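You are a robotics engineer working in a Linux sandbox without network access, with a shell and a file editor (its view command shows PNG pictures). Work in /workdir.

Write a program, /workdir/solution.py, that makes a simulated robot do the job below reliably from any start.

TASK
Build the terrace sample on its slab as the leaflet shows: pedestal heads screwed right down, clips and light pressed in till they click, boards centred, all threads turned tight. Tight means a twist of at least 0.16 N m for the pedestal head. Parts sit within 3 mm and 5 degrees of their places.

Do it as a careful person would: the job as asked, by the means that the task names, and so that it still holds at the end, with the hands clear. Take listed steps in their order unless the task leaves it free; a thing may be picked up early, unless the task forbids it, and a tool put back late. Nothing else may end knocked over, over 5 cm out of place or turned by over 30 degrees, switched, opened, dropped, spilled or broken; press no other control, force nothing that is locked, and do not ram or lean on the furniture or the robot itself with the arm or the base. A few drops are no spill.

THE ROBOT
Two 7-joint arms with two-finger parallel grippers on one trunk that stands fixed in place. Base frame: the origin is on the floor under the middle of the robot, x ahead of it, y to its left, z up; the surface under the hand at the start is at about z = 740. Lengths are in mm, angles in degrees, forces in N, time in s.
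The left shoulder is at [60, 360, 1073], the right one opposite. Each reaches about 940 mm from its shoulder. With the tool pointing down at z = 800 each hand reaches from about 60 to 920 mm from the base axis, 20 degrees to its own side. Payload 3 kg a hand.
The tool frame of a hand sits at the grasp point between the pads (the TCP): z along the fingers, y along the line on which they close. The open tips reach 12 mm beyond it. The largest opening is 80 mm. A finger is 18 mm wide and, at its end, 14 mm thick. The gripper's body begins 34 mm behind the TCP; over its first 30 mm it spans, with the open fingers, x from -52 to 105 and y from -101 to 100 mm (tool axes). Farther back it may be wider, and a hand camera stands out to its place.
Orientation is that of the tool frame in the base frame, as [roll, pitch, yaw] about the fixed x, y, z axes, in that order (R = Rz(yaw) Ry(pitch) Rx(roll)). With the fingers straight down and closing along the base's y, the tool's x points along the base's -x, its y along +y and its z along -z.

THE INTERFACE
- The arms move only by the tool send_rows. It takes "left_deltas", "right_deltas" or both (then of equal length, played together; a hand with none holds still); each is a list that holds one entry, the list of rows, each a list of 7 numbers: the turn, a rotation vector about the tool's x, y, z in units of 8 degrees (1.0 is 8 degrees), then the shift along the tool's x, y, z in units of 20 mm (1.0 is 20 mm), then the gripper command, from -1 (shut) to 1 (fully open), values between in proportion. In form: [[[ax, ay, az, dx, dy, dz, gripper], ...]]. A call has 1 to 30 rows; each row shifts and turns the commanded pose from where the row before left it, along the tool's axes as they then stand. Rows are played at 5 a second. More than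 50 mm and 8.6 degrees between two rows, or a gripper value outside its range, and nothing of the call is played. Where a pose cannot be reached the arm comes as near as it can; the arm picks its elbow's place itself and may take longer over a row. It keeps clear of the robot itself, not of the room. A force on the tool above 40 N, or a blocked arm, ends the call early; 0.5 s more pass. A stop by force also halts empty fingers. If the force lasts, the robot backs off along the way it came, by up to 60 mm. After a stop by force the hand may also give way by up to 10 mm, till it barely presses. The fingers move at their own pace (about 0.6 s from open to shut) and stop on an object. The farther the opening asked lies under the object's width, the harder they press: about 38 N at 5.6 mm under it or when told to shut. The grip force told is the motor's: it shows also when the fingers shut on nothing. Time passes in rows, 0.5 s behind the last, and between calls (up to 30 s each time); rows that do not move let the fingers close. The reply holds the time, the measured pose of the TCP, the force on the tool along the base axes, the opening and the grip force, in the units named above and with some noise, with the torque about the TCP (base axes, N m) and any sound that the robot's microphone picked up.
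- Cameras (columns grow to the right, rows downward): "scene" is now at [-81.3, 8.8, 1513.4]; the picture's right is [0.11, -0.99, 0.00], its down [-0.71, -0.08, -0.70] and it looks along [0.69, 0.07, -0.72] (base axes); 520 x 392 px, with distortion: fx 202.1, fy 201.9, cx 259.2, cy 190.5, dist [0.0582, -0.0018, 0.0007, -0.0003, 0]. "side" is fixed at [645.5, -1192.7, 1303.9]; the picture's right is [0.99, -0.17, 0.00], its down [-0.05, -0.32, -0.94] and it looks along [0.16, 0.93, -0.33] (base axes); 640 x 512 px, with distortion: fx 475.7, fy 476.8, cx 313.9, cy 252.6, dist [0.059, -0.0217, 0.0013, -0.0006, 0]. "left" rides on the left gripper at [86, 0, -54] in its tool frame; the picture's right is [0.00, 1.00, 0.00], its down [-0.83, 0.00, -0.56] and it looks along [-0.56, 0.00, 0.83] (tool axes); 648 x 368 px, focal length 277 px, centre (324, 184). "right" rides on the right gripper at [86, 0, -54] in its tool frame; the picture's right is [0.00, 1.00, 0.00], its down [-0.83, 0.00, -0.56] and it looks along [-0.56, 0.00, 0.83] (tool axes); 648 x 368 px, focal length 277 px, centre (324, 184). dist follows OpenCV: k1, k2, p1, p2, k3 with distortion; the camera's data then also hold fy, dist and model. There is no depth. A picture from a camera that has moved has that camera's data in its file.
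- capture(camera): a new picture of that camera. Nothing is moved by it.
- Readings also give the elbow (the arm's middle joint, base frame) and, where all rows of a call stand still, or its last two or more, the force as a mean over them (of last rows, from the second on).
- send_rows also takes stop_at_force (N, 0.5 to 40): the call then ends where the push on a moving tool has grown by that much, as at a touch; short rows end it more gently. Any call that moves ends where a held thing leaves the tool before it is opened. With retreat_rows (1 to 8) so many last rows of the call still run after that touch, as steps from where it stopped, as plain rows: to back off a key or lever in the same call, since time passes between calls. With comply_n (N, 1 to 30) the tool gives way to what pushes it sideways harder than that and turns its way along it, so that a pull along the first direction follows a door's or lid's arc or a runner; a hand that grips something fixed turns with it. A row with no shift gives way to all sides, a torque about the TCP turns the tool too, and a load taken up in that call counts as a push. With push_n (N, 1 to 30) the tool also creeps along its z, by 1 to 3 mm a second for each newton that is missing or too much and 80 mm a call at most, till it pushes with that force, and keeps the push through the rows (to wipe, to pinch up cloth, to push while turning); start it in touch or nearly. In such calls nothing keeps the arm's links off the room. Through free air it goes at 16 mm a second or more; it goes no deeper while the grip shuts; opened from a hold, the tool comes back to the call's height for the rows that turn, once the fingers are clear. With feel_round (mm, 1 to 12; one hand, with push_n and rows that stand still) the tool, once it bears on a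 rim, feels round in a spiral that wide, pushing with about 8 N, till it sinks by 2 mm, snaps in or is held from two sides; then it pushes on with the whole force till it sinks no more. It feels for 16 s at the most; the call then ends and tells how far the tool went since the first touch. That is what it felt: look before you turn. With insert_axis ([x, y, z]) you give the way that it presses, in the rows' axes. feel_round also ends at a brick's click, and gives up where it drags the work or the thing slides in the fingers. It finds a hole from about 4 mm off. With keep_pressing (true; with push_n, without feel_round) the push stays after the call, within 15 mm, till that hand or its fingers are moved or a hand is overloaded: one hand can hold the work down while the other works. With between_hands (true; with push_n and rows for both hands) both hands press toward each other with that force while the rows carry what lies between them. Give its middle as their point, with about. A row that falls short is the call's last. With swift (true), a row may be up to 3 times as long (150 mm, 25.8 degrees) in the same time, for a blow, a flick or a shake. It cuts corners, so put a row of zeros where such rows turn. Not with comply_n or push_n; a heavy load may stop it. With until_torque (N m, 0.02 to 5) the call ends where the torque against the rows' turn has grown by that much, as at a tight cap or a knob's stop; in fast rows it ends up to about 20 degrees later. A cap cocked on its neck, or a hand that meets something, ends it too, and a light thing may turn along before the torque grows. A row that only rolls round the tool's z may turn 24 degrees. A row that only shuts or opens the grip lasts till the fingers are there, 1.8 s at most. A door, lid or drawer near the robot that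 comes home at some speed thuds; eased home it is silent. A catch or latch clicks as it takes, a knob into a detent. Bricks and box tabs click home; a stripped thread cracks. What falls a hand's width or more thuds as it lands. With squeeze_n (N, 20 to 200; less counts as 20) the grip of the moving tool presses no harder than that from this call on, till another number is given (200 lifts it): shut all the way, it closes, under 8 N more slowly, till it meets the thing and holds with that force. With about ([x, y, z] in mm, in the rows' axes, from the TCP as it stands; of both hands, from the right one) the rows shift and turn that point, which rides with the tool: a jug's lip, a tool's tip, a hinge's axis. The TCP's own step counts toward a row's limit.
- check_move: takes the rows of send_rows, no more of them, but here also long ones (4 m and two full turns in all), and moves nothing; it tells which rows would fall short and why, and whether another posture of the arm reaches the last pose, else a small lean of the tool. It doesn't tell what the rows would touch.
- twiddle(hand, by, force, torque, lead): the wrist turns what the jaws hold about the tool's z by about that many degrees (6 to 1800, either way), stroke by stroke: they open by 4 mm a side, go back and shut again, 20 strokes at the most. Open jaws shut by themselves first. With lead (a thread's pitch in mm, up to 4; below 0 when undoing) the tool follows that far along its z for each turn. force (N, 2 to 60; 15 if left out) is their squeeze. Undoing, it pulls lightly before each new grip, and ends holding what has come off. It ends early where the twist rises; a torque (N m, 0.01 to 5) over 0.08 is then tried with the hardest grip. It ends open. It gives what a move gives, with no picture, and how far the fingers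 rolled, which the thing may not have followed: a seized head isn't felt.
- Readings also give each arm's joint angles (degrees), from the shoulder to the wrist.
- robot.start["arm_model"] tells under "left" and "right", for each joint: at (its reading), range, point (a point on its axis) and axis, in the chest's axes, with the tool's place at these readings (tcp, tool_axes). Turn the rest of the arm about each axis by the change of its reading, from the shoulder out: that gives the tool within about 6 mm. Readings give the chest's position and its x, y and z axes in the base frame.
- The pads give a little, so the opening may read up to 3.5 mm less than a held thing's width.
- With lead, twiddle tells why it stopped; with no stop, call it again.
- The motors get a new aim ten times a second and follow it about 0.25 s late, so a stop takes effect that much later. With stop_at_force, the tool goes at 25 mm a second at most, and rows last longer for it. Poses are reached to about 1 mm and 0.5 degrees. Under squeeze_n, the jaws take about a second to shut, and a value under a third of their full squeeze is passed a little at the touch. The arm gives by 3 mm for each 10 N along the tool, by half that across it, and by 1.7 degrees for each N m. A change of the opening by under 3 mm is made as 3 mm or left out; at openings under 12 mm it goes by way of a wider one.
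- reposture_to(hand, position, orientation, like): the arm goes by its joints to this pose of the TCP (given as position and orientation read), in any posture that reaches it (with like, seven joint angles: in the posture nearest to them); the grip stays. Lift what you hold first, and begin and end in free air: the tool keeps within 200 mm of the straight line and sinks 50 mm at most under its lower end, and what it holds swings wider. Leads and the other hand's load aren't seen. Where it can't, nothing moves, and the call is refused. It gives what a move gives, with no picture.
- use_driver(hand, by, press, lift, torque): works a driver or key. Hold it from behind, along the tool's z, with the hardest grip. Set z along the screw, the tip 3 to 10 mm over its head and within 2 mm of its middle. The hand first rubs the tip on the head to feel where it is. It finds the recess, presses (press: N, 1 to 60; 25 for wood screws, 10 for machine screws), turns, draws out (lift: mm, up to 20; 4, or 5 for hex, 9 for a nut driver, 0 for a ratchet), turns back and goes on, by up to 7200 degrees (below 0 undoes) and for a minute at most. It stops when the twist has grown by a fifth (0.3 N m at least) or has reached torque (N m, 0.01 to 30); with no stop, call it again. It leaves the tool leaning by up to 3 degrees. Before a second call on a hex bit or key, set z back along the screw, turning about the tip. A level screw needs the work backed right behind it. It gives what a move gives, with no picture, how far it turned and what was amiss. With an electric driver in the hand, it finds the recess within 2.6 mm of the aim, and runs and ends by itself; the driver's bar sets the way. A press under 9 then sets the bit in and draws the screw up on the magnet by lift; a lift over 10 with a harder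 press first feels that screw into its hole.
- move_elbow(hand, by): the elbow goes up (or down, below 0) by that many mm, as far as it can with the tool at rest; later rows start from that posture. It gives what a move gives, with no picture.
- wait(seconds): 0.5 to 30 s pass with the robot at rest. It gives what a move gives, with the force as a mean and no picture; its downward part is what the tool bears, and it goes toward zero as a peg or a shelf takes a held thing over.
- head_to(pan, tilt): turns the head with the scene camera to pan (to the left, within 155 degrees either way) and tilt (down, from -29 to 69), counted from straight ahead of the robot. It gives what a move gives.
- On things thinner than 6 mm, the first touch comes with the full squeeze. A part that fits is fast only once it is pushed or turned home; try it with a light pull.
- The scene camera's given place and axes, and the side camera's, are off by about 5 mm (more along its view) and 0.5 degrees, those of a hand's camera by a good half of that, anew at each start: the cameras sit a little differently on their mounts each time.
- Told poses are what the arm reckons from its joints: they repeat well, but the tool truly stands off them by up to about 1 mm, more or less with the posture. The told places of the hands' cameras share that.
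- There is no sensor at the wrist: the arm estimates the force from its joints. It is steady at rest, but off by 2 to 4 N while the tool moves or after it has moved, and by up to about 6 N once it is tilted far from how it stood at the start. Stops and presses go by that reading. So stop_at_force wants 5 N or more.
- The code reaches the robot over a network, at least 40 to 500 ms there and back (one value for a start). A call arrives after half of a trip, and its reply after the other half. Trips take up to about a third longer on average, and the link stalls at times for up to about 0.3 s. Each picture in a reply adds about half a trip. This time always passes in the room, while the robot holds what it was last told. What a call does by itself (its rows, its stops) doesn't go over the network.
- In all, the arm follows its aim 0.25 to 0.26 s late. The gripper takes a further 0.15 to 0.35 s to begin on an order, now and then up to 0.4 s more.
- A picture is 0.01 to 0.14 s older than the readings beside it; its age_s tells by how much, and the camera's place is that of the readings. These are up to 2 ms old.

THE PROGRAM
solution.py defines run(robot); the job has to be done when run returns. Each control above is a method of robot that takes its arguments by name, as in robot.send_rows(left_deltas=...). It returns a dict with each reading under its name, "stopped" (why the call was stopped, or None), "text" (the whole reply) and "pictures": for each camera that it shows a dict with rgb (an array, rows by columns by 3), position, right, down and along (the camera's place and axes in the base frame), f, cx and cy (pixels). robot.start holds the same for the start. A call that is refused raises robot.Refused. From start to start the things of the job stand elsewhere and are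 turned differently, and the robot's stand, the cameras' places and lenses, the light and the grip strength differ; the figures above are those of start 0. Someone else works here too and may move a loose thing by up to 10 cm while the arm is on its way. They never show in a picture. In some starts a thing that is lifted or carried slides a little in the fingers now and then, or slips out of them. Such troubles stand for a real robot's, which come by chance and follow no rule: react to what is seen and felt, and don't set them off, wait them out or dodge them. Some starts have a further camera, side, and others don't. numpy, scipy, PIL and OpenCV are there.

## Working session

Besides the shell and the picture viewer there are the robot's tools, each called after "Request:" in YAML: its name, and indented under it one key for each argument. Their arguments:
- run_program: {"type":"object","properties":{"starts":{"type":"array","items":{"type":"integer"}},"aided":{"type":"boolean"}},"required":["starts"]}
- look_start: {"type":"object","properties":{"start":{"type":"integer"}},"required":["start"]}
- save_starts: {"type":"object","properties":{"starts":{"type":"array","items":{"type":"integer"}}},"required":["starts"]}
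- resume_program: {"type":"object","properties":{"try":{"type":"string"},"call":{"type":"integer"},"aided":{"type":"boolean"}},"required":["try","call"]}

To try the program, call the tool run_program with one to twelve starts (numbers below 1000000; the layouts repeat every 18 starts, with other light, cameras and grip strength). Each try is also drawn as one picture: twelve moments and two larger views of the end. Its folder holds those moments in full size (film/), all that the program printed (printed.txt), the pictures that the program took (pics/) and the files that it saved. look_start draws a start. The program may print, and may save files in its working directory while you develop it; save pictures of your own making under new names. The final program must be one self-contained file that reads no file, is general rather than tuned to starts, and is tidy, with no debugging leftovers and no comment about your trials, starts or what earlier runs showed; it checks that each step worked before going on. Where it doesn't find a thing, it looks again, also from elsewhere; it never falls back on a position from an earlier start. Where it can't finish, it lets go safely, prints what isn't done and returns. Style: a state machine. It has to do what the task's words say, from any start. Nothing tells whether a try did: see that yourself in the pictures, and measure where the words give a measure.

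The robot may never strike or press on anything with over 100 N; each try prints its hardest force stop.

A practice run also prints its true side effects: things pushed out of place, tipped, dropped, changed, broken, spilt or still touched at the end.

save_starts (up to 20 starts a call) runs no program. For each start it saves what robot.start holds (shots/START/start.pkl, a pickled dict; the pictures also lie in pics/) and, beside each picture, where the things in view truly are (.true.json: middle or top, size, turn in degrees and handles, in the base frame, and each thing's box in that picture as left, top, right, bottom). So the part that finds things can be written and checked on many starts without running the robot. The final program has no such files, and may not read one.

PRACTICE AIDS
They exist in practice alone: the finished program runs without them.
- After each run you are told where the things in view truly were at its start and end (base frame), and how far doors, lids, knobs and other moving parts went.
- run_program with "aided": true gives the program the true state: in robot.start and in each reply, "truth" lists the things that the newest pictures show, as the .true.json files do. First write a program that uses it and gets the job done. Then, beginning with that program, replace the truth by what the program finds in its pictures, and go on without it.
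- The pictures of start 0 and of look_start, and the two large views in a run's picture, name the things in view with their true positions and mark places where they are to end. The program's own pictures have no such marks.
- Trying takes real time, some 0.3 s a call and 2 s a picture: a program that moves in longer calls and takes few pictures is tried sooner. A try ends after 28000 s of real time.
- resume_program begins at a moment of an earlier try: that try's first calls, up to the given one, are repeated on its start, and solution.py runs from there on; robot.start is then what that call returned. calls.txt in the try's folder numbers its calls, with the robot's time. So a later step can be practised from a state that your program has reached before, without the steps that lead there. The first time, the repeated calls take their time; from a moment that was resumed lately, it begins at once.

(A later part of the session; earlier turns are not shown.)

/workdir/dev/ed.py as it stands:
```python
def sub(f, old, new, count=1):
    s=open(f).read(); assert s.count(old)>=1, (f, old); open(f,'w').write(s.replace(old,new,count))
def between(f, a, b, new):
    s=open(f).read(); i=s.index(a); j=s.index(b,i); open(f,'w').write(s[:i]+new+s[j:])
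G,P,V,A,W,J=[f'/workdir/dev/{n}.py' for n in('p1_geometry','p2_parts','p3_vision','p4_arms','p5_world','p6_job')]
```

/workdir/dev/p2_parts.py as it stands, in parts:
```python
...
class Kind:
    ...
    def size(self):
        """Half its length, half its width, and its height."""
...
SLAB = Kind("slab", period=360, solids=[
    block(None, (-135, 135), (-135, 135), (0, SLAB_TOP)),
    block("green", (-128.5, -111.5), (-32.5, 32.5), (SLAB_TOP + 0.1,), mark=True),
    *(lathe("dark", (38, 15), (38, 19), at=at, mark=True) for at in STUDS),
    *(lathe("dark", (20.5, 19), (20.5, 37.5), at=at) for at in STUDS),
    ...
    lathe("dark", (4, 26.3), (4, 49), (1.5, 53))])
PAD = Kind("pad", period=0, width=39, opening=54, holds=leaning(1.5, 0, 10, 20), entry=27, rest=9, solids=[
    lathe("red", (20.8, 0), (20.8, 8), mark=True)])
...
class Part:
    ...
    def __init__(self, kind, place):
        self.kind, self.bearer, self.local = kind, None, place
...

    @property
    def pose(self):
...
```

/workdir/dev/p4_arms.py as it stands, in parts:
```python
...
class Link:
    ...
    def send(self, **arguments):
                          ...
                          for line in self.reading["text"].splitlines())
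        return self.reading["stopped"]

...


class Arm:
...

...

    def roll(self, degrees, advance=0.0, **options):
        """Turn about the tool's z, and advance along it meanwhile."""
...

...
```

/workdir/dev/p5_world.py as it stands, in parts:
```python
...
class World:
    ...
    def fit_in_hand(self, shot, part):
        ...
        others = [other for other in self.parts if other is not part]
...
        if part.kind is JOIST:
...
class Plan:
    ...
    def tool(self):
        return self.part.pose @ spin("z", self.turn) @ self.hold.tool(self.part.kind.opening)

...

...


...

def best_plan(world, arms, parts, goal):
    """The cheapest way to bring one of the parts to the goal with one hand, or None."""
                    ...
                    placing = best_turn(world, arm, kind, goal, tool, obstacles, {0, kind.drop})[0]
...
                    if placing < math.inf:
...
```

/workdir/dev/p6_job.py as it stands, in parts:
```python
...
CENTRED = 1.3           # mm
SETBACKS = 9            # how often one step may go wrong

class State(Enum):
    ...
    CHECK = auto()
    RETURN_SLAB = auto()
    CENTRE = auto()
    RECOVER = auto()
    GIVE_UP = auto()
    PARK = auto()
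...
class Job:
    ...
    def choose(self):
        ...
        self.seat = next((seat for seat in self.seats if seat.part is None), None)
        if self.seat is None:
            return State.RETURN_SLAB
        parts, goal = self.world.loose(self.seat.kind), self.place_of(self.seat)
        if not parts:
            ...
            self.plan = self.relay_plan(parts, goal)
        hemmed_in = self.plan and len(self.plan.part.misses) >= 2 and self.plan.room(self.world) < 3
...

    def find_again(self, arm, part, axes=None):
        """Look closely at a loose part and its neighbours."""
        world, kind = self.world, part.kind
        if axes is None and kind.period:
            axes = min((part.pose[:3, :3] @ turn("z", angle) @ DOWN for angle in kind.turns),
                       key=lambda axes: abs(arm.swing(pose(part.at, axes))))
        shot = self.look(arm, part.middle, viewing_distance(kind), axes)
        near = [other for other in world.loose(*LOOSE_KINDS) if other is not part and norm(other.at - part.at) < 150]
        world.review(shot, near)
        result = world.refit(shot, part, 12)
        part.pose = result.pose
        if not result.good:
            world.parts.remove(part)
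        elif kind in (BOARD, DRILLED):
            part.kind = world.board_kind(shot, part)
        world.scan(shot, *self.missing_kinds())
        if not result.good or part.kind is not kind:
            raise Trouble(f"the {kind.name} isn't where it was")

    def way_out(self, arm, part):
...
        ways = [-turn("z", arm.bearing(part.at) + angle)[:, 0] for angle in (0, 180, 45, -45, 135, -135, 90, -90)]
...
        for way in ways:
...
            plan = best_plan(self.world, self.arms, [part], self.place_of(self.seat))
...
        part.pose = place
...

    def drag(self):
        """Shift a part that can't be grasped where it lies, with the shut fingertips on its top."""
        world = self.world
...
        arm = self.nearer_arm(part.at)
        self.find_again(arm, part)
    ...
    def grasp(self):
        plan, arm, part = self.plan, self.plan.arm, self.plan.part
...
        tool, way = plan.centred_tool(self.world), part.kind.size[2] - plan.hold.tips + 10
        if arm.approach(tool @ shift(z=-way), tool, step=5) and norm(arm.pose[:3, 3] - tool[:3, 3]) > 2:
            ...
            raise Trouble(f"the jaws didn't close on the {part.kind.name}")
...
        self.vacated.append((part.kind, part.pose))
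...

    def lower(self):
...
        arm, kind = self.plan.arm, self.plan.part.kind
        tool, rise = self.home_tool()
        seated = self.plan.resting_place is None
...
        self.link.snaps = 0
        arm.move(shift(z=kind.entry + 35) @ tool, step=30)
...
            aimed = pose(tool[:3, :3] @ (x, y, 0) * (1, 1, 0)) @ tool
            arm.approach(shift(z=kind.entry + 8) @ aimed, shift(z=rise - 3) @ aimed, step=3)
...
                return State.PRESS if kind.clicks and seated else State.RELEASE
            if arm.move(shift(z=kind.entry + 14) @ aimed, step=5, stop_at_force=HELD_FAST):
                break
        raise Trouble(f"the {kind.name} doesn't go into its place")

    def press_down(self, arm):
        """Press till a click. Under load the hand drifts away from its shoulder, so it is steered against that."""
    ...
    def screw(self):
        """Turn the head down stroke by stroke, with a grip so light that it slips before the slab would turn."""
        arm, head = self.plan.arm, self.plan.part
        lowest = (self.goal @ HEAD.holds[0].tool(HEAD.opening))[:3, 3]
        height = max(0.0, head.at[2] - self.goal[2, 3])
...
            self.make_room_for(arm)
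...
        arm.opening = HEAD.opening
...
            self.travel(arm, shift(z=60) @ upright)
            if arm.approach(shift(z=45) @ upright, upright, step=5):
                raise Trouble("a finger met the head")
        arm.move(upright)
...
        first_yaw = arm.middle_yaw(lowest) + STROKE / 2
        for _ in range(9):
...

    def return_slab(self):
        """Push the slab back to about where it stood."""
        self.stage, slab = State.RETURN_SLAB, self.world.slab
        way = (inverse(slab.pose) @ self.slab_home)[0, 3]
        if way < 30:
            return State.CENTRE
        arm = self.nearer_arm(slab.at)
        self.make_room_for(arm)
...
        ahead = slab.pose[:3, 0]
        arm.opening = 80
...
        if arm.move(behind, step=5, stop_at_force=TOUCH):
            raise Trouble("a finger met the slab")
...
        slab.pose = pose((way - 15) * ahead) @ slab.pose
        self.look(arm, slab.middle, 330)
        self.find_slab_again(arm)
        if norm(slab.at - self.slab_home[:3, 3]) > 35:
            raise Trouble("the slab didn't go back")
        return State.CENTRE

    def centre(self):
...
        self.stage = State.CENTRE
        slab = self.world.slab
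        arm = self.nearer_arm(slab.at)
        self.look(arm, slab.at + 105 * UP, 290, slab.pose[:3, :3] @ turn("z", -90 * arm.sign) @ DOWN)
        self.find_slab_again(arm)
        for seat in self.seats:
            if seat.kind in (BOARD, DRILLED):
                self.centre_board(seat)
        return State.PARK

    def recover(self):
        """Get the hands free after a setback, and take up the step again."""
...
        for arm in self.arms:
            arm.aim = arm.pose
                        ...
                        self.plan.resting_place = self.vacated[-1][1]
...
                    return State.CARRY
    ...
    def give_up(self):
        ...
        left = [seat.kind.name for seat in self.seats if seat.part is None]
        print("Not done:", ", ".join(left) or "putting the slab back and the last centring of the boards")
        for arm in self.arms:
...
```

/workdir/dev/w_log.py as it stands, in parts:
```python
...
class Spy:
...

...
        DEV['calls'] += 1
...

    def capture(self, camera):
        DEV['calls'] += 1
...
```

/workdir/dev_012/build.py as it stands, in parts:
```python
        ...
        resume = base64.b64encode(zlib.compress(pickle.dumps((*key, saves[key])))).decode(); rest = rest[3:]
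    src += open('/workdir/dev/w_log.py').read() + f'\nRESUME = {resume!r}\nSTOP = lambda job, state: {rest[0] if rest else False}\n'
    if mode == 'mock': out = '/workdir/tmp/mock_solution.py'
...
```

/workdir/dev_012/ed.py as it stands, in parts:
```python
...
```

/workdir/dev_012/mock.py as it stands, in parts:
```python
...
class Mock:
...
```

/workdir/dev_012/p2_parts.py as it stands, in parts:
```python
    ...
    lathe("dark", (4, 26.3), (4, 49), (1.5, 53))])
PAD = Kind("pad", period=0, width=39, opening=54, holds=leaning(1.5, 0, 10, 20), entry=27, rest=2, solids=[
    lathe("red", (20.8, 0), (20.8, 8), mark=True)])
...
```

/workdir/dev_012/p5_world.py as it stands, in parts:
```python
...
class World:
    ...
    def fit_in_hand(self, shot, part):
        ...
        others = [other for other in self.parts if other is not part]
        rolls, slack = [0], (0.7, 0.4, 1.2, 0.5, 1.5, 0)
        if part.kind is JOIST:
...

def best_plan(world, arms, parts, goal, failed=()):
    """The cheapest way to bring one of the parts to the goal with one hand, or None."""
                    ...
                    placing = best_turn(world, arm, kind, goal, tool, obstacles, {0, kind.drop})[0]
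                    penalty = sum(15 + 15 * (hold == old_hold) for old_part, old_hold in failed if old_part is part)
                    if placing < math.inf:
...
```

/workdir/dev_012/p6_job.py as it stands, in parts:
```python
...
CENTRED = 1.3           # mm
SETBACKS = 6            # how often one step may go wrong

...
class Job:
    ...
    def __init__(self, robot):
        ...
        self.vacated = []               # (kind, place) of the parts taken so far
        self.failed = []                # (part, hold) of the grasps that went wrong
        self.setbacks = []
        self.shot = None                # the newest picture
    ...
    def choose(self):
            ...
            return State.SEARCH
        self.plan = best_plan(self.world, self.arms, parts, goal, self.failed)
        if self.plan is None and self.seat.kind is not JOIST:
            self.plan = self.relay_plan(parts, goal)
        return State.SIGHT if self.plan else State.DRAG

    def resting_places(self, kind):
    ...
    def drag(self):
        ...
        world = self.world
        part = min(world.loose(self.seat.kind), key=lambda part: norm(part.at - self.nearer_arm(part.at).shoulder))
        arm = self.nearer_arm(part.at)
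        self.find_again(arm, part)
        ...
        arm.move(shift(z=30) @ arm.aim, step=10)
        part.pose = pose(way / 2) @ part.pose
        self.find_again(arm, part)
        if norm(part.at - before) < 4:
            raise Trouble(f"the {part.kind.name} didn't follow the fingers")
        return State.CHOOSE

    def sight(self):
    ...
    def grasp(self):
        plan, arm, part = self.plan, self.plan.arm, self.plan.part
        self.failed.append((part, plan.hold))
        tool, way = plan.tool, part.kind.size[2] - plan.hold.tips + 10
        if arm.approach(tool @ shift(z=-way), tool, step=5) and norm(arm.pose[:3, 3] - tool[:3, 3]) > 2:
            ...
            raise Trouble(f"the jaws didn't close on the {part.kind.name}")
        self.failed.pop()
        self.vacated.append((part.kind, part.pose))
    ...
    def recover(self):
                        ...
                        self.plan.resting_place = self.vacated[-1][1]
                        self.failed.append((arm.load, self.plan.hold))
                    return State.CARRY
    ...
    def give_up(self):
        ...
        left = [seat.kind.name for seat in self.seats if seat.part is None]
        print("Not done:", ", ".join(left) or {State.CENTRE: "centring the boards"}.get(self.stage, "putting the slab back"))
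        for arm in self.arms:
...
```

```bash
cd /workdir; cp -r dev dev_012; cat > tmp/e1.py <<'E'
exec(open('/workdir/dev/ed.py').read())
sub(P,'entry=27, rest=2,','entry=27, rest=9,')
sub(A,'''        return self.reading["stopped"]
''','''        return self.reading["stopped"]

    def wait(self, seconds):
        self.reading = self.robot.wait(seconds=seconds)
''')
sub(A,'''    def roll(self, degrees''','''    def wriggle(self):
        """Lead the load round in a small circle, turning it to and fro, so that it slips off a rim that it stands on."""
        load, aim = self.aim @ self.load.local, shift(z=-1) @ self.aim
        angles = np.radians(np.arange(0, 450, 45))
        self.play([load @ flat(1.5 * math.cos(angle), 1.5 * math.sin(angle), 0, 1.2 * math.cos(angle)) @ inverse(load) @ aim
                   for angle in angles] + [aim])

    def roll(self, degrees''')
sub(W,'rolls, slack = [0], (0.7, 0.4, 1.2, 0.5, 1.5, 0)','rolls, slack = [0], (0.7, 0.4, 1.2, 0.3, 0.5, 0)')
sub(J,'SETBACKS = 6 ','SETBACKS = 9 ')
sub(J,'''    CENTRE = auto()
    RETURN_SLAB = auto()
''','''    RETURN_SLAB = auto()
    CENTRE = auto()
''')
sub(J,'''        if self.seat is None:
            return State.CENTRE
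''','''        if self.seat is None:
            return State.RETURN_SLAB
''')
sub(J,'''        return State.SIGHT if self.plan else State.DRAG
''','''        hemmed_in = self.plan and self.plan.part.misses >= 2 and self.plan.room(self.world) < 3
        return State.SIGHT if self.plan and not hemmed_in else State.DRAG
''')
sub(P,'''        self.kind, self.bearer, self.local = kind, None, place
''','''        self.kind, self.bearer, self.local = kind, None, place
        self.misses = []        # the holds with which it couldn't be taken or placed
''')
sub(J,'self.plan.part.misses >= 2','len(self.plan.part.misses) >= 2')
sub(J,'''        self.failed = []                # (part, hold) of the grasps that went wrong
''','')
s=open(J).read().replace(', self.failed)',')'); open(J,'w').write(s)
sub(J,'self.failed.append((part, plan.hold))','part.misses.append(plan.hold)')
sub(J,'self.failed.pop()','part.misses.pop()')
sub(J,'self.failed.append((arm.load, self.plan.hold))','arm.load.misses.append(self.plan.hold)')
sub(W,'parts, goal, failed=()):','parts, goal):')
sub(W,'penalty = sum(15 + 15 * (hold == old_hold) for old_part, old_hold in failed if old_part is part)','penalty = 15 * (len(part.misses) + part.misses.count(hold))')
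sub(W,'''        return self.part.pose @ spin("z", self.turn) @ self.hold.tool(self.part.kind.opening)
''','''        return self.part.pose @ spin("z", self.turn) @ self.hold.tool(self.part.kind.opening)

    def room(self, world, aside=0.0):
        return world.room(self.tool @ shift(y=aside), self.part.kind.opening, world.obstacles(self.part))

    def centred_tool(self, world):
        """The tool's pose for the grasp, shifted so that a finger in a narrow gap has like room on both sides."""
        spare = (self.part.kind.opening - self.part.kind.width) / 2
        aside = max((0, 0.8, -0.8, 1.6, -1.6), key=lambda aside: min(self.room(world, aside), spare - abs(aside)))
        return self.tool @ shift(y=aside)
''')
sub(J,'tool, way = plan.tool, part.kind.size[2]','tool, way = plan.centred_tool(self.world), part.kind.size[2]')
between(J,'    def find_again(self','    def drag(self)','''    def find_again(self, arm, part, axes=None):
        """Look closely at a loose part and its neighbours."""
        world, kind = self.world, part.kind
        if axes is None and kind.period:
            axes = min((part.pose[:3, :3] @ turn("z", angle) @ DOWN for angle in kind.turns),
                       key=lambda axes: abs(arm.swing(pose(part.at, axes))))
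        shot = self.look(arm, part.middle, viewing_distance(kind), axes)
        near = [other for other in world.loose(*LOOSE_KINDS) if other is not part and norm(other.at - part.at) < 150]
        world.review(shot, near)
        result = world.refit(shot, part, 12)
        part.pose = result.pose
        if not result.good:
            world.parts.remove(part)
        elif kind in (BOARD, DRILLED):
            part.kind = world.board_kind(shot, part)
        world.scan(shot, *self.missing_kinds())
        if not result.good or part.kind is not kind:
            raise Trouble(f"the {kind.name} isn't where it was")

    def way_out(self, arm, part):
        """Where to shift a part so that it can be grasped best; toward the arm, where no short way is enough."""
        place, points = part.pose, self.world.obstacles(part)
        points = points[points[:, 2] > part.at[2] + 3]
        ways = [-turn("z", arm.bearing(part.at) + angle)[:, 0] for angle in (0, 180, 45, -45, 135, -135, 90, -90)]
        options = [(math.inf, 34 * ways[0])]
        for way in ways:
            part.pose = pose(11 * way) @ place
            plan = best_plan(self.world, self.arms, [part], self.place_of(self.seat))
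            part.pose = pose(20 * way) @ place
            if plan and not part.covers(points, 1).any():
                options.append((plan.cost, 20 * way))
        part.pose = place
        return min(options, key=lambda option: option[0])[1]

''')
sub(J,'''        part = min(world.loose(self.seat.kind), key=lambda part: norm(part.at - self.nearer_arm(part.at).shoulder))
''','''        nearest = min(world.loose(self.seat.kind), key=lambda part: norm(part.at - self.nearer_arm(part.at).shoulder))
        part = self.plan.part if self.plan else nearest
''')
sub(J,'''        part.pose = pose(way / 2) @ part.pose
        self.find_again(arm, part)
        if norm(part.at - before) < 4:
            raise Trouble(f"the {part.kind.name} didn't follow the fingers")
        return State.CHOOSE
''','''        world.parts.remove(part)
        world.scan(self.look(arm, part.middle + way, 280), *self.missing_kinds())
        if any(norm(other.at - before) < 4 for other in world.loose(part.kind)):
            raise Trouble(f"the {part.kind.name} didn't follow the fingers")
        return State.CHOOSE
''')
between(J,'    def lower(self)','    def press_down','''    def lower(self):
        """Let the part down till it bears, wriggling it off any rim. After a setback, try a little to each side too."""
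        arm, kind = self.plan.arm, self.plan.part.kind
        tool, rise = self.home_tool()
        seated = self.plan.resting_place is None
        deepest, enough = tool[2, 3] + rise - 3, tool[2, 3] + rise + seated * kind.rest + 2
        self.link.snaps = 0
        arm.move(shift(z=kind.entry + 35) @ tool, step=30)
        for x, y in ((0, 0), (2.5, 0), (-2.5, 0), (0, 2.5), (0, -2.5))[:5 if self.plan.setbacks else 1]:
            aimed = pose(tool[:3, :3] @ (x, y, 0) * (1, 1, 0)) @ tool
            arm.approach(shift(z=kind.entry + 8) @ aimed, shift(z=rise - 3) @ aimed, step=3)
            if seated and not self.link.snaps and arm.pose[2, 3] > enough:
                arm.wriggle()
                arm.move(shift(z=min(0, deepest - arm.aim[2, 3])) @ arm.aim, step=2.5, stop_at_force=TOUCH - 2)
            if self.link.snaps or arm.pose[2, 3] < enough:
                return State.PRESS if kind.clicks and seated else State.RELEASE
            if arm.move(shift(z=kind.entry + 14) @ aimed, step=5, stop_at_force=HELD_FAST):
                break
        raise Trouble(f"the {kind.name} doesn't go into its place")

''')
between(J,'''        arm, head = self.plan.arm, self.plan.part
        lowest''','''        first_yaw =''','''        arm, head = self.plan.arm, self.plan.part
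        lowest = (self.goal @ HEAD.holds[0].tool(HEAD.opening))[:3, 3]
        height = max(0.0, head.at[2] - self.goal[2, 3])
        reach = {hand: hand.spare_reach(pose(lowest, hand.facing(lowest))) for hand in self.arms}
        if reach[arm] < min(3, max(reach.values())):
            arm.move(arm.aim @ shift(z=-55), step=18)
            arm = self.plan.arm = max(reach, key=reach.get)
            self.make_room_for(arm)
        at_head = norm(arm.aim[:3, 3] - lowest - height * UP) < 15
        upright = pose(lowest + height * UP, turn("z", arm.angles(arm.aim)[0]) @ DOWN if at_head else arm.facing(lowest))
        arm.opening = HEAD.opening
        if not at_head:
            self.travel(arm, shift(z=60) @ upright)
            if arm.approach(shift(z=45) @ upright, upright, step=5):
                raise Trouble("a finger met the head")
        arm.move(upright)
        if tilt(arm.pose) < 177:
            raise Trouble("the hand doesn't stand upright over the head")
''')
between(J,'    def centre(self)','    def recover(self)','''    def return_slab(self):
        """Push the slab back to about where it stood."""
        self.stage, slab = State.RETURN_SLAB, self.world.slab
        way = (inverse(slab.pose) @ self.slab_home)[0, 3]
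        if way < 30:
            return State.CENTRE
        arm = self.nearer_arm(slab.at)
        self.make_room_for(arm)
        behind = slab.pose @ pose((-SLAB.size[0] - 17, 0, 21.5), turn("y", -12) @ DOWN)
        ahead = slab.pose[:3, 0]
        arm.opening = 80
        self.travel(arm, pose(35 * UP - 25 * ahead) @ behind)
        if arm.move(behind, step=5, stop_at_force=TOUCH):
            raise Trouble("a finger met the slab")
        arm.move(pose((way - 5) * ahead) @ behind, step=3)
        arm.move(pose(15 * UP - 25 * ahead) @ arm.aim, step=10)
        slab.pose = pose((way - 15) * ahead) @ slab.pose
        self.look(arm, slab.middle, 330)
        self.find_slab_again(arm)
        if norm(slab.at - self.slab_home[:3, 3]) > 35:
            raise Trouble("the slab didn't go back")
        return State.CENTRE

    def centre(self):
        """A last look at the boards, which pressing in the light or pushing the slab may have shifted."""
        self.stage = State.CENTRE
        slab = self.world.slab
        arm = self.nearer_arm(slab.at)
        self.look(arm, slab.at + 105 * UP, 290, slab.pose[:3, :3] @ turn("z", -90 * arm.sign) @ DOWN)
        self.find_slab_again(arm)
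        for seat in self.seats:
            if seat.kind in (BOARD, DRILLED):
                self.centre_board(seat)
        return State.PARK

''')
sub(J,'''after a setback, and take up the step again."""
''','''after a setback, and take up the step again."""
        self.link.wait(1)
''')
sub(J,'''{State.CENTRE: "centring the boards"}.get(self.stage, "putting the slab back"))''','''"putting the slab back and the last centring of the boards")''')
sub('/workdir/dev/w_log.py','''    def capture(self''','''    def wait(self, **k):
        DEV['calls'] += 1
        return self._r.wait(**k)

    def capture(self''')
E
python3 tmp/e1.py && grep -n "failed" dev/p*.py; grep -n "def \|^class" dev/mock.py | head -30
```

```text
10:class Mock:
12:    def __init__(s, k):
27:    def floor(s, p):
35:    def send_rows(s, stop_at_force=None, until_torque=None, squeeze_n=None, **deltas):
91:    def capture(s, camera):
```

```bash
cd /workdir; python3 - <<'E'
exec(open('/workdir/dev/ed.py').read())
sub('/workdir/dev/mock.py','    def capture(s, camera):','''    def wait(s, seconds):
        return s.send_rows()

    def capture(s, camera):''')
E
sed -n 1,140p dev/mock.py | cut -c1-220; python3 dev/build.py mock; timeout 500 python3 dev/mock.py 14 | tail -8 | cut -c1-200
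```

```text
"""Crude kinematic stand-in for the robot, to shake out logic errors: mock.py LAYOUT"""
import sys, os, pickle, json, glob
import numpy as np
sys.path.insert(0, '/workdir/tmp'); os.chdir('/workdir')
from plan import truth
import mock_solution as S
from mock_solution import *
RGB = dict(steel=(120,120,125), dark=(35,35,35), strip=(30,30,30), hole=(20,20,20), lens=(235,235,225), red=(150,35,25), blue=(30,70,160), yellow=(200,165,40), green=(50,110,105), wood=(140,95,65), tan=(190,160,110))
PLAIN = dict(slab=(125,125,120), joist=(150,150,155), light=(100,100,100))
class Mock:
    class Refused(Exception): pass
    def __init__(s, k):
        s.start = pickle.load(open(f'shots/{k}/start.pkl', 'rb')); s.r = dict(s.start); s.t = 0; s.w = World(); s.rng = np.random.default_rng(k)
        K = {'pedestal slab': SLAB, 'pedestal head': HEAD, 'joist pad': PAD, 'reeded teak board': BOARD, 'drilled teak board': DRILLED, 'aluminium joist': JOIST}
        T = truth(k); clips = sorted((np.array(t['centre']) for t in T if t['name'] == 'board clip'), key=lambda c: -c[1])
        for t in T:
            if t['name'] in K:
                kind = K[t['name']]; s.w.parts.append(Part(kind, flat(*t['centre'][:2], 740, t['yaw'] + (90 if kind in (SLAB, JOIST) else 0))))
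        s.w.slab = next(p for p in s.w.parts if p.kind is SLAB)
        yaw = heading(clips[1] - clips[0]); H = flat(*clips[0][:2], 740, yaw) @ shift(72, 21)
        s.w.parts.append(Part(HOLDER, H))
        s.holes = [H @ shift(x, y, 12) for x in (-72, -24, 24) for y in (-21, 21)]
        s.w.parts += [Part(CLIP, h) for h in s.holes] + [Part(LIGHT, H @ shift(70, 0, 12))]
        class L: reading = s.r
        s.arms = {side: Arm(L, side) for side in ('left', 'right')}; s.held = dict(left=None, right=None); s.seats = leaflet_steps(); s.tz = 0; s.f = 0
        s.start['pictures'] = {side: s.capture(side)['pictures'][side] for side in s.arms}
    def floor(s, p):
        for q in s.seats:
            if q.kind is p.kind and (q.on is None or q.on.part):
                P = (q.on.part if q.on else s.w.slab).pose @ q.local; d = (inverse(P) @ p.pose)[:3, 3]
                if p.kind in (BOARD, DRILLED): d[0] = 0
                if norm(d[:2]) < 2.7: q.part = p; return P[2, 3] + (getattr(p, 'left', 11.5) if p.kind is HEAD else 2 * (p.kind.clicks and not getattr(p, 'home', 0))), q
        pts = s.w.obstacles(p, *[h for h in s.held.values() if h]); pts = pts[p.covers(pts, 3 if p.kind.clicks else -1)]
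        return pts[:, 2].max(initial=740), None
    def send_rows(s, stop_at_force=None, until_torque=None, squeeze_n=None, **deltas):
        text, stopped = [], None
        n = len(next(iter(deltas.values()))[0]); assert 0 < n <= 30
        for i in range(n):
            s.t += 0.2
            for key, rows in deltas.items():
                side = key.split('_')[0]; a = s.arms[side]; row = np.array(rows[0][i]); p = s.held[side]; old = a.pose
                assert norm(row[3:6]) * 20 <= 50 and (norm(row[:3]) * 8 <= 8.6 or (norm(row[:2]) < 1e-4 and abs(row[2]) <= 3)), row
                a.aim = a.aim @ twist([*row[3:6] * 20, *row[:3] * 8]); new = a.aim; want = 40 * (row[6] + 1); width = want; s.f = 0
                if a.spare_reach(new) < -8: text.append(f'{side} hand out of reach {a.spare_reach(new):.0f}'); new = a.aim = old
                if p and want > p.grip:
                    if p.kind is not SLAB:
                        z, q = s.floor(p)
                        if p.at[2] - z > 2: print('   mock: fell', p.kind.name, round(p.at[2] - z, 1))
                        p.pose = flat(*p.at[:2], z, heading(p.pose[:, 0])); p.pass_to(s.w.slab if q else None)
                    p = s.held[side] = None
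                if not p and want < a.width - 1:
                    for q in s.w.parts:
                        for at, g in ([((-88, y, 30), 41.8) for y in (80, -80)] if q.kind is SLAB else [((0, 0, q.kind.size[2] / 2), q.kind.width)]):
                            x, y, z = apply(inverse(new) @ q.pose, at)
                            if g > want and abs(x) < 9 and abs(y) < (a.width - g) / 2 + 2 and -6 < z < 18:
                                p = s.held[side] = q; q.grip = g
                                if q.kind is not SLAB: q.pose = pose(-y * new[:3, 1] * (1, 1, 0)) @ q.pose
                                q.rel = getattr(q, 'rel', {}); q.rel[side] = inverse(new) @ q.pose
                if p:
                    width = p.grip
                    if p.kind is HEAD and p.bearer:
                        p.left = getattr(p, 'left', 11.5) - row[2] * 8 / 90; s.tz = 0
                        if p.left <= 0:
                            p.left = 0; s.tz = 0.7
                            if until_torque: stopped = 'torque asked'
                        p.pose = flat(*p.at[:2], s.floor(p)[0])
                    else:
                        p.pose = new @ p.rel[side]
                        if p.kind is not SLAB:
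                            z, q = s.floor(p); depth = z - p.at[2]
                            if depth > 0.3:
                                s.f = 2 * depth
                                if s.f > 15 and q and p.kind.clicks and not getattr(p, 'home', 0): p.home = 1; text.append('heard: snap'); depth -= 2
                                new = shift(z=depth) @ new; p.pose = new @ p.rel[side]
                                if stop_at_force and depth > 1.5: stopped = 'force asked'; a.aim = new
                                elif s.f > 40: stopped = f'load collision {p.kind.name} {p.at}'; a.aim = new
                else: s.tz = 0
                for q in s.w.parts:
                    if q not in s.held.values() and not (q.bearer and s.w.slab in s.held.values()) and norm(q.at - new[:3, 3]) < 330:
                        pts = apply(inverse(new), q.skin)[:, None]; B = gripper_boxes(width); deep = np.minimum(pts - B[..., 0], B[..., 1] - pts).min(2).max()
                        if deep > 0.5:
                            way = (new - old)[:3, 3]
                            if stop_at_force and way[2] < 0: stopped = 'force asked'; a.aim = new; print('   mock: touched', q.kind.name, new[:3, 3])
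                            elif q.kind.period and abs(way[2]) < 0.1 and norm(way) < 6: q.pose = pose(way * (0.55 if q.kind is JOIST else 1)) @ q.pose
                            elif abs(way[2]) > 10: print('   mock: COLLISION', q.kind.name, new[:3, 3], round(deep, 1))
                s.r.update({f'{side}_position': np.round(new[:3, 3], 1).tolist(), f'{side}_orientation': np.round(Rotation.from_matrix(new[:3, :3]).as_euler('xyz', degrees=True), 1).tolist(),
                            f'{side}_width': width, f'{side}_force': [0, 0, s.f], f'{side}_wrist_torque': [0, 0, s.tz]})
            if stopped: break
        s.t += 0.8 + (1 if squeeze_n else 0)
        return dict(s.r, clock=round(s.t, 1), stopped=stopped, text='\n'.join(text + [stopped] * bool(stopped)) or 'clock')
    def wait(s, seconds):
        return s.send_rows()

    def capture(s, camera):
        a = s.arms[camera]; C = a.pose @ a.camera_seat; im = np.full((368 * 2, 648 * 2, 3), 190, np.uint8)
        pieces = [(apply(p.pose, d.points), RGB[d.colour] if d.colour else PLAIN[p.kind.name]) for p in s.w.parts for d in p.kind.solids]
        pieces += [(apply(a.pose, block(None, *b).points), (200, 200, 200)) for b in gripper_boxes(a.width)[:8]]
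        for pts, c in sorted(pieces, key=lambda q: q[0][:, 2].max()):
            q = apply(inverse(C), pts); q = q[q[:, 2] > 20]
            if len(q) > 3: cv2.fillConvexPoly(im, cv2.convexHull(np.int32(16 * (2 * ((324, 184) + 277.1 * q[:, :2] / q[:, 2:]) - 0.5))), c, shift=4)
        im = cv2.resize(im, (648, 368), interpolation=cv2.INTER_AREA)
        T = [dict(name=TRUE_NAME[p.kind.name], centre=(p.skin.max(0) + p.skin.min(0)) / 2, yaw=heading(p.pose[:, 0]), tilt=round(tilt(p.pose))) for p in s.w.parts]
        return dict(truth=T, pictures={camera: dict(rgb=im, position=C[:3, 3], right=C[:3, 0], down=C[:3, 1], along=C[:3, 2], f=277.1, cx=324., cy=184.)})
for k in map(int, sys.argv[1:]):
    os.chdir('/workdir'); m = Mock(k); os.makedirs(f'tmp/mock{k}', exist_ok=True); os.chdir(f'tmp/mock{k}'); DEV.update(calls=0, rec=[]); print('layout', k); S.run(m)
/workdir/tmp/mock_solution.py 1637 lines
layout 14
147 log lines; last: [496] t895 PARK>DONE cpu0.1
```

```bash
cd /workdir; sed -i 's/^        return s.send_rows()$/        return dict(s.r, clock=round(s.t, 1), stopped=None, text="clock")/' dev/mock.py; tail -14 tmp/mock14/log.txt | cut -c1-130; python3 dev/build.py dev
```

```text
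[459] t835 LOWER>RELEASE cpu0.2 off [ 0.  -0.   6.6] F[0. 0. 0.]
   mock: fell drilled board 6.7
[464] t840 CHECK>CHOOSE cpu0.3 drilled board [686.8  54.3 836.3] err [0.  0.3 0.6] dyaw 0.0 tilt 0.0/0 | slab [687.   54.2 740.6] 
[466] t840 CHOOSE>SIGHT cpu0.0 seat19 right light [ 597.8 -274.1  752.5] Hold(tips=1.5, roll=0, pitch=0, cost=0) turn 30 cost 0 
[466] t846 SIGHT>GRASP cpu0.3 light [ 597.7 -274.8  752.6] err [-0.4 -0.2  0.6] tilt 0.0/0
[469] t852 GRASP>CARRY cpu0.1 w30.5
[473] t856 CARRY>LOWER cpu0.7 light [686.7  54.2 926.8] err [-0.3 -0.5  0.3] tilt 0.1/0 inhand [ 0.1  0.  13.9] [-0.  -0.1 -0. ] |
[475] t860 LOWER>PRESS cpu0.3 off [-0.  -0.   1.9] F[0.  0.  4.2]
[478] t866 PRESS>RELEASE cpu0.1 off [-1.2 -0.8 -0.1] F[0. 0. 0.]
[485] t871 CHECK>CHOOSE cpu0.3 light [686.5  53.8 856.7] err [0.8 0.4 0.2] tilt 0.0/0 | slab [686.9  54.2 740.1] err [-0.1  0.2  0
[487] t871 CHOOSE>RETURN_SLAB cpu0.0
[487] t889 RETURN_SLAB>CENTRE cpu1.4 | slab [730.9  52.5 739.9] err [-0.3  0.2  0.4] dyaw -0.0 tilt 0.0/0
[494] t892 CENTRE>PARK cpu0.4 | slab [731.3  52.7 740.4] err [0.1 0.4 0.8] dyaw -0.0 tilt 0.0/0
[496] t895 PARK>DONE cpu0.1
/workdir/solution.py 1637 lines
```

Request:
run_program:
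  starts: [9,10,11,12,14,15,16,17]
  aided: true

```text
start 9: the program ran to its end; ended at 818 s after 501 calls; force stops 0; side effects: none; picture: runs/013_start9/film.png
truly, at the start (base frame, mm): pedestal slab middle [716.0, 63.0, 766.0], turned -98.0 degrees; joist pad middle [698.0, -282.0, 744.0], turned -91.0 degrees; joist pad middle [642.0, -376.0, 744.0], turned -79.0 degrees; joist pad middle [768.0, -291.0, 744.0], turned -100.0 degrees; joist pad middle [725.0, -383.0, 744.0], turned -104.0 degrees; aluminium joist middle [842.0, 392.0, 752.0], turned 2.0 degrees; aluminium joist middle [876.0, -261.0, 752.0], turned 10.0 degrees; reeded teak board middle [568.0, 372.0, 750.0], turned -92.0 degrees; drilled teak board middle [766.0, 364.0, 750.0], turned -90.0 degrees; reeded teak board middle [660.0, 359.0, 750.0], turned -95.0 degrees; pedestal head middle [715.0, -144.0, 766.0], turned -90.0 degrees; pedestal head middle [693.0, -217.0, 766.0], turned -95.0 degrees; pedestal head middle [794.0, -133.0, 766.0], turned -87.0 degrees; pedestal head middle [769.0, -219.0, 766.0], turned -85.0 degrees; board clip middle [566.0, -148.0, 754.0], turned -86.0 degrees; board clip middle [569.0, -196.0, 754.0], turned -86.0 degrees
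truly, at the end (base frame, mm): pedestal slab middle [695.0, 63.0, 766.0], turned -99.0 degrees; joist pad middle [770.0, -29.0, 807.0], turned -69.0 degrees; joist pad middle [620.0, 155.0, 807.0], turned -27.0 degrees; joist pad middle [596.0, -3.0, 807.0], turned -79.0 degrees; joist pad middle [794.0, 129.0, 807.0], turned -52.0 degrees; aluminium joist middle [682.0, -16.0, 823.0], turned 81.0 degrees; aluminium joist middle [706.0, 142.0, 823.0], turned 82.0 degrees; reeded teak board middle [760.0, 53.0, 846.0], turned -99.0 degrees; drilled teak board middle [694.0, 63.0, 846.0], turned -99.0 degrees; reeded teak board middle [629.0, 73.0, 846.0], turned -99.0 degrees; pedestal head middle [794.0, 129.0, 804.0], turned -69.0 degrees; pedestal head middle [620.0, 156.0, 804.0], turned -48.0 degrees; pedestal head middle [596.0, -3.0, 804.0], turned -77.0 degrees; pedestal head middle [770.0, -29.0, 804.0], turned -50.0 degrees; board clip middle [748.0, -26.0, 837.0], turned -65.0 degrees; board clip middle [641.0, 152.0, 837.0], turned -50.0 degrees
144 log lines; last: [500] t818 PARK>DONE cpu0.0

start 10: the program ran to its end; ended at 1045 s after 521 calls; force stops 0; side effects: none; picture: runs/013_start10/film.png
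truly, at the start (base frame, mm): pedestal slab middle [741.0, 61.0, 766.0], turned -90.0 degrees; joist pad middle [714.0, -294.0, 744.0], turned -119.0 degrees; joist pad middle [672.0, -397.0, 744.0], turned -99.0 degrees; joist pad middle [792.0, -296.0, 744.0], turned -94.0 degrees; joist pad middle [757.0, -364.0, 744.0], turned -92.0 degrees; aluminium joist middle [903.0, 398.0, 752.0], turned -22.0 degrees; aluminium joist middle [863.0, -245.0, 752.0], turned -3.0 degrees; reeded teak board middle [584.0, 403.0, 750.0], turned -88.0 degrees; drilled teak board middle [764.0, 342.0, 750.0], turned -88.0 degrees; reeded teak board middle [671.0, 341.0, 750.0], turned -93.0 degrees; pedestal head middle [700.0, -125.0, 766.0], turned -84.0 degrees; pedestal head middle [702.0, -206.0, 766.0], turned -101.0 degrees; pedestal head middle [795.0, -144.0, 766.0], turned -89.0 degrees; pedestal head middle [776.0, -221.0, 766.0], turned -88.0 degrees; board clip middle [588.0, -127.0, 754.0], turned -93.0 degrees; board clip middle [586.0, -175.0, 754.0], turned -93.0 degrees
truly, at the end (base frame, mm): pedestal slab middle [723.0, 62.0, 766.0], turned -90.0 degrees; joist pad middle [811.0, -18.0, 807.0], turned -103.0 degrees; joist pad middle [635.0, -18.0, 807.0], turned -79.0 degrees; aluminium joist middle [723.0, -18.0, 823.0], turned -90.0 degrees; aluminium joist middle [722.0, 141.0, 823.0], turned 90.0 degrees; reeded teak board middle [657.0, 61.0, 846.0], turned -90.0 degrees; drilled teak board middle [722.0, 60.0, 846.0], turned -90.0 degrees; reeded teak board middle [788.0, 61.0, 846.0], turned -90.0 degrees; pedestal head middle [811.0, 142.0, 804.0], turned -72.0 degrees; pedestal head middle [635.0, 141.0, 804.0], turned -52.0 degrees; pedestal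 head middle [635.0, -19.0, 804.0], turned -75.0 degrees; pedestal head middle [811.0, -18.0, 804.0], turned -60.0 degrees; marker light middle [722.0, 60.0, 858.0], turned -66.0 degrees; clip holder middle [611.0, -207.0, 746.0], turned -92.0 degrees
144 log lines; last: [520] t1045 PARK>DONE cpu0.0

start 11: the program ran to its end; ended at 918 s after 548 calls; force stops 0; side effects: none; picture: runs/013_start11/film.png
truly, at the start (base frame, mm): pedestal slab middle [744.0, 54.0, 766.0], turned -93.0 degrees; joist pad middle [696.0, -276.0, 744.0], turned -91.0 degrees; joist pad middle [643.0, -363.0, 744.0], turned -100.0 degrees; joist pad middle [715.0, -336.0, 744.0], turned -93.0 degrees; joist pad middle [782.0, -392.0, 744.0], turned -102.0 degrees; aluminium joist middle [852.0, 416.0, 752.0], turned -9.0 degrees; aluminium joist middle [855.0, -253.0, 752.0], turned 4.0 degrees; reeded teak board middle [570.0, 384.0, 750.0], turned -90.0 degrees; drilled teak board middle [763.0, 349.0, 750.0], turned -90.0 degrees; reeded teak board middle [661.0, 358.0, 750.0], turned -96.0 degrees; pedestal head middle [690.0, -134.0, 766.0], turned -99.0 degrees; pedestal head middle [709.0, -211.0, 766.0], turned -87.0 degrees; pedestal head middle [780.0, -143.0, 766.0], turned -84.0 degrees; pedestal head middle [785.0, -213.0, 766.0], turned -90.0 degrees; board clip middle [574.0, -135.0, 754.0], turned -96.0 degrees; board clip middle [569.0, -182.0, 754.0], turned -96.0 degrees
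truly, at the end (base frame, mm): pedestal slab middle [723.0, 51.0, 766.0], turned -94.0 degrees; joist pad middle [641.0, 137.0, 807.0], turned -95.0 degrees; joist pad middle [816.0, 124.0, 807.0], turned -29.0 degrees; joist pad middle [629.0, -22.0, 807.0], turned -52.0 degrees; joist pad middle [804.0, -35.0, 807.0], turned -44.0 degrees; aluminium joist middle [728.0, 130.0, 823.0], turned 86.0 degrees; aluminium joist middle [716.0, -28.0, 823.0], turned -94.0 degrees; reeded teak board middle [787.0, 45.0, 846.0], turned -94.0 degrees; drilled teak board middle [722.0, 49.0, 846.0], turned -94.0 degrees; reeded teak board middle [656.0, 55.0, 846.0], turned -94.0 degrees; pedestal head middle [817.0, 124.0, 804.0], turned -73.0 degrees; pedestal head middle [805.0, -35.0, 804.0], turned -62.0 degrees; pedestal head middle [641.0, 137.0, 804.0], turned -56.0 degrees; pedestal head middle [629.0, -22.0, 804.0], turned -73.0 degrees; board clip middle [794.0, 125.0, 837.0], turned -70.0 degrees; board clip middle [728.0, 130.0, 837.0], turned -70.0 degrees
157 log lines; last: [547] t918 PARK>DONE cpu0.0
CARRY: the pad left the fingers
SIGHT: the fingers have no room at the pad

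start 12: the program ran to its end; ended at 865 s after 512 calls; force stops 0; side effects: none; picture: runs/013_start12/film.png
truly, at the start (base frame, mm): pedestal slab middle [708.0, 80.0, 766.0], turned -90.0 degrees; joist pad middle [710.0, -301.0, 744.0], turned -92.0 degrees; joist pad middle [673.0, -395.0, 744.0], turned -59.0 degrees; joist pad middle [796.0, -289.0, 744.0], turned -81.0 degrees; joist pad middle [814.0, -389.0, 744.0], turned -103.0 degrees; aluminium joist middle [837.0, 334.0, 752.0], turned 1.0 degrees; aluminium joist middle [898.0, -222.0, 752.0], turned 10.0 degrees; reeded teak board middle [586.0, 417.0, 750.0], turned -95.0 degrees; drilled teak board middle [759.0, 401.0, 750.0], turned -87.0 degrees; reeded teak board middle [675.0, 380.0, 750.0], turned -90.0 degrees; pedestal head middle [710.0, -113.0, 766.0], turned -86.0 degrees; pedestal head middle [711.0, -185.0, 766.0], turned -92.0 degrees; pedestal head middle [783.0, -132.0, 766.0], turned -84.0 degrees; pedestal head middle [819.0, -222.0, 766.0], turned -90.0 degrees; board clip middle [594.0, -143.0, 754.0], turned -94.0 degrees; board clip middle [590.0, -191.0, 754.0], turned -94.0 degrees
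truly, at the end (base frame, mm): pedestal slab middle [690.0, 79.0, 766.0], turned -91.0 degrees; joist pad middle [600.0, 1.0, 807.0], turned -63.0 degrees; joist pad middle [779.0, 157.0, 807.0], turned 1.0 degrees; joist pad middle [603.0, 160.0, 807.0], turned -51.0 degrees; joist pad middle [776.0, -3.0, 807.0], turned -73.0 degrees; aluminium joist middle [687.0, 0.0, 823.0], turned 89.0 degrees; aluminium joist middle [690.0, 158.0, 823.0], turned 89.0 degrees; reeded teak board middle [623.0, 79.0, 846.0], turned -91.0 degrees; drilled teak board middle [688.0, 78.0, 846.0], turned -91.0 degrees; reeded teak board middle [754.0, 77.0, 846.0], turned -91.0 degrees; pedestal head middle [779.0, 157.0, 804.0], turned -53.0 degrees; pedestal head middle [776.0, -3.0, 804.0], turned -62.0 degrees; pedestal head middle [603.0, 161.0, 804.0], turned -53.0 degrees; pedestal head middle [600.0, 1.0, 804.0], turned -49.0 degrees; board clip middle [756.0, 157.0, 837.0], turned -65.0 degrees; board clip middle [687.0, 0.0, 837.0], turned -78.0 degrees
144 log lines; last: [511] t865 PARK>DONE cpu0.0

start 14: the program ran to its end; ended at 869 s after 523 calls; force stops 0; side effects: none; picture: runs/013_start14/film.png
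truly, at the start (base frame, mm): pedestal slab middle [742.0, 54.0, 766.0], turned -92.0 degrees; joist pad middle [696.0, -280.0, 744.0], turned -87.0 degrees; joist pad middle [645.0, -391.0, 744.0], turned -86.0 degrees; joist pad middle [784.0, -299.0, 744.0], turned -87.0 degrees; joist pad middle [815.0, -406.0, 744.0], turned -98.0 degrees; aluminium joist middle [837.0, 334.0, 752.0], turned -1.0 degrees; aluminium joist middle [887.0, -251.0, 752.0], turned -11.0 degrees; reeded teak board middle [578.0, 396.0, 750.0], turned -90.0 degrees; drilled teak board middle [765.0, 371.0, 750.0], turned -92.0 degrees; reeded teak board middle [653.0, 341.0, 750.0], turned -90.0 degrees; pedestal head middle [706.0, -138.0, 766.0], turned -76.0 degrees; pedestal head middle [693.0, -213.0, 766.0], turned -94.0 degrees; pedestal head middle [790.0, -131.0, 766.0], turned -99.0 degrees; pedestal head middle [776.0, -220.0, 766.0], turned -81.0 degrees; board clip middle [554.0, -138.0, 754.0], turned -80.0 degrees; board clip middle [562.0, -186.0, 754.0], turned -80.0 degrees
truly, at the end (base frame, mm): pedestal slab middle [723.0, 51.0, 766.0], turned -93.0 degrees; joist pad middle [806.0, -33.0, 807.0], turned -60.0 degrees; aluminium joist middle [718.0, -28.0, 823.0], turned 87.0 degrees; aluminium joist middle [727.0, 130.0, 823.0], turned 87.0 degrees; reeded teak board middle [788.0, 46.0, 846.0], turned -93.0 degrees; drilled teak board middle [722.0, 51.0, 846.0], turned -93.0 degrees; reeded teak board middle [657.0, 55.0, 846.0], turned -93.0 degrees; pedestal head middle [640.0, 136.0, 804.0], turned -55.0 degrees; pedestal head middle [631.0, -24.0, 804.0], turned -89.0 degrees; pedestal head middle [807.0, -33.0, 804.0], turned -53.0 degrees; marker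 light middle [722.0, 51.0, 858.0], turned -53.0 degrees; clip holder middle [591.0, -213.0, 746.0], turned -80.0 degrees
146 log lines; last: [522] t869 PARK>DONE cpu0.0

start 15: the program ran to its end; ended at 846 s after 488 calls; force stops 0; side effects: none; picture: runs/013_start15/film.png
truly, at the start (base frame, mm): pedestal slab middle [748.0, 60.0, 766.0], turned -87.0 degrees; joist pad middle [697.0, -296.0, 744.0], turned -113.0 degrees; joist pad middle [680.0, -396.0, 744.0], turned -116.0 degrees; joist pad middle [796.0, -280.0, 744.0], turned -91.0 degrees; joist pad middle [782.0, -349.0, 744.0], turned -54.0 degrees; aluminium joist middle [865.0, 399.0, 752.0], turned 8.0 degrees; aluminium joist middle [884.0, -267.0, 752.0], turned 12.0 degrees; reeded teak board middle [583.0, 390.0, 750.0], turned -87.0 degrees; drilled teak board middle [772.0, 367.0, 750.0], turned -95.0 degrees; reeded teak board middle [676.0, 385.0, 750.0], turned -85.0 degrees; pedestal head middle [710.0, -131.0, 766.0], turned -79.0 degrees; pedestal head middle [705.0, -223.0, 766.0], turned -98.0 degrees; pedestal head middle [786.0, -125.0, 766.0], turned -90.0 degrees; pedestal head middle [791.0, -214.0, 766.0], turned -93.0 degrees; board clip middle [564.0, -120.0, 754.0], turned -89.0 degrees; board clip middle [565.0, -168.0, 754.0], turned -89.0 degrees
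truly, at the end (base frame, mm): pedestal slab middle [727.0, 62.0, 766.0], turned -87.0 degrees; joist pad middle [635.0, 137.0, 807.0], turned -80.0 degrees; joist pad middle [810.0, 146.0, 807.0], turned -83.0 degrees; joist pad middle [817.0, -13.0, 807.0], turned -72.0 degrees; joist pad middle [642.0, -21.0, 807.0], turned -22.0 degrees; aluminium joist middle [722.0, 141.0, 823.0], turned 93.0 degrees; aluminium joist middle [729.0, -17.0, 823.0], turned -87.0 degrees; reeded teak board middle [660.0, 56.0, 846.0], turned -87.0 degrees; drilled teak board middle [725.0, 61.0, 846.0], turned -87.0 degrees; reeded teak board middle [791.0, 65.0, 846.0], turned -87.0 degrees; pedestal head middle [811.0, 146.0, 804.0], turned -64.0 degrees; pedestal head middle [635.0, 138.0, 804.0], turned -54.0 degrees; pedestal head middle [642.0, -22.0, 804.0], turned -73.0 degrees; pedestal head middle [818.0, -13.0, 804.0], turned -57.0 degrees; board clip middle [656.0, 138.0, 837.0], turned -72.0 degrees; board clip middle [795.0, -14.0, 837.0], turned -86.0 degrees
139 log lines; last: [487] t846 PARK>DONE cpu0.0

start 16: the program ran to its end; ended at 1022 s after 516 calls; force stops 0; side effects: none; picture: runs/013_start16/film.png
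truly, at the start (base frame, mm): pedestal slab middle [739.0, 55.0, 766.0], turned -88.0 degrees; joist pad middle [703.0, -295.0, 744.0], turned -92.0 degrees; joist pad middle [695.0, -389.0, 744.0], turned -111.0 degrees; joist pad middle [762.0, -288.0, 744.0], turned -77.0 degrees; joist pad middle [781.0, -399.0, 744.0], turned -77.0 degrees; aluminium joist middle [864.0, 411.0, 752.0], turned 5.0 degrees; aluminium joist middle [850.0, -255.0, 752.0], turned -1.0 degrees; reeded teak board middle [589.0, 402.0, 750.0], turned -98.0 degrees; drilled teak board middle [757.0, 334.0, 750.0], turned -92.0 degrees; reeded teak board middle [680.0, 365.0, 750.0], turned -90.0 degrees; pedestal head middle [702.0, -130.0, 766.0], turned -90.0 degrees; pedestal head middle [702.0, -213.0, 766.0], turned -90.0 degrees; pedestal head middle [772.0, -136.0, 766.0], turned -88.0 degrees; pedestal head middle [782.0, -215.0, 766.0], turned -91.0 degrees; board clip middle [585.0, -150.0, 754.0], turned -99.0 degrees; board clip middle [578.0, -198.0, 754.0], turned -99.0 degrees
truly, at the end (base frame, mm): pedestal slab middle [724.0, 57.0, 766.0], turned -89.0 degrees; joist pad middle [637.0, -25.0, 807.0], turned -75.0 degrees; joist pad middle [813.0, -21.0, 807.0], turned -80.0 degrees; joist pad middle [633.0, 134.0, 807.0], turned -46.0 degrees; joist pad middle [809.0, 139.0, 807.0], turned -106.0 degrees; aluminium joist middle [721.0, 136.0, 823.0], turned 91.0 degrees; aluminium joist middle [725.0, -22.0, 823.0], turned -89.0 degrees; reeded teak board middle [788.0, 58.0, 846.0], turned -89.0 degrees; drilled teak board middle [722.0, 57.0, 846.0], turned -89.0 degrees; reeded teak board middle [657.0, 55.0, 846.0], turned -89.0 degrees; pedestal head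 middle [810.0, 139.0, 804.0], turned -71.0 degrees; pedestal head middle [813.0, -21.0, 804.0], turned -57.0 degrees; pedestal head middle [634.0, 135.0, 804.0], turned -61.0 degrees; pedestal head middle [638.0, -25.0, 804.0], turned -61.0 degrees; board clip middle [787.0, 138.0, 837.0], turned -83.0 degrees; board clip middle [721.0, 136.0, 837.0], turned -83.0 degrees
144 log lines; last: [515] t1022 PARK>DONE cpu0.0

start 17: the program ran to its end; ended at 863 s after 510 calls; force stops 0; side effects: none; picture: runs/013_start17/film.png
truly, at the start (base frame, mm): pedestal slab middle [746.0, 76.0, 766.0], turned -94.0 degrees; joist pad middle [714.0, -293.0, 744.0], turned -90.0 degrees; joist pad middle [706.0, -363.0, 744.0], turned -105.0 degrees; joist pad middle [790.0, -288.0, 744.0], turned -87.0 degrees; joist pad middle [869.0, -357.0, 744.0], turned -69.0 degrees; aluminium joist middle [861.0, 377.0, 752.0], turned 3.0 degrees; aluminium joist middle [859.0, -211.0, 752.0], turned -5.0 degrees; reeded teak board middle [591.0, 408.0, 750.0], turned -93.0 degrees; drilled teak board middle [769.0, 378.0, 750.0], turned -88.0 degrees; reeded teak board middle [680.0, 365.0, 750.0], turned -90.0 degrees; pedestal head middle [638.0, -120.0, 766.0], turned -95.0 degrees; pedestal head middle [701.0, -218.0, 766.0], turned -77.0 degrees; pedestal head middle [781.0, -130.0, 766.0], turned -104.0 degrees; pedestal head middle [785.0, -213.0, 766.0], turned -90.0 degrees; board clip middle [576.0, -190.0, 754.0], turned -91.0 degrees; board clip middle [575.0, -238.0, 754.0], turned -91.0 degrees
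truly, at the end (base frame, mm): pedestal slab middle [727.0, 71.0, 766.0], turned -96.0 degrees; joist pad middle [822.0, 142.0, 807.0], turned -51.0 degrees; joist pad middle [647.0, 159.0, 807.0], turned -51.0 degrees; joist pad middle [806.0, -17.0, 807.0], turned -78.0 degrees; joist pad middle [631.0, 1.0, 807.0], turned 15.0 degrees; aluminium joist middle [734.0, 150.0, 823.0], turned 84.0 degrees; aluminium joist middle [718.0, -7.0, 823.0], turned -96.0 degrees; reeded teak board middle [660.0, 76.0, 846.0], turned -95.0 degrees; drilled teak board middle [725.0, 71.0, 846.0], turned -96.0 degrees; reeded teak board middle [791.0, 63.0, 846.0], turned -96.0 degrees; pedestal head middle [822.0, 142.0, 804.0], turned -51.0 degrees; pedestal head middle [647.0, 159.0, 804.0], turned -24.0 degrees; pedestal head middle [632.0, 0.0, 804.0], turned -78.0 degrees; pedestal head middle [807.0, -17.0, 804.0], turned -66.0 degrees; board clip middle [799.0, 144.0, 837.0], turned -66.0 degrees; board clip middle [653.0, -1.0, 837.0], turned -70.0 degrees
144 log lines; last: [509] t863 PARK>DONE cpu0.0
```

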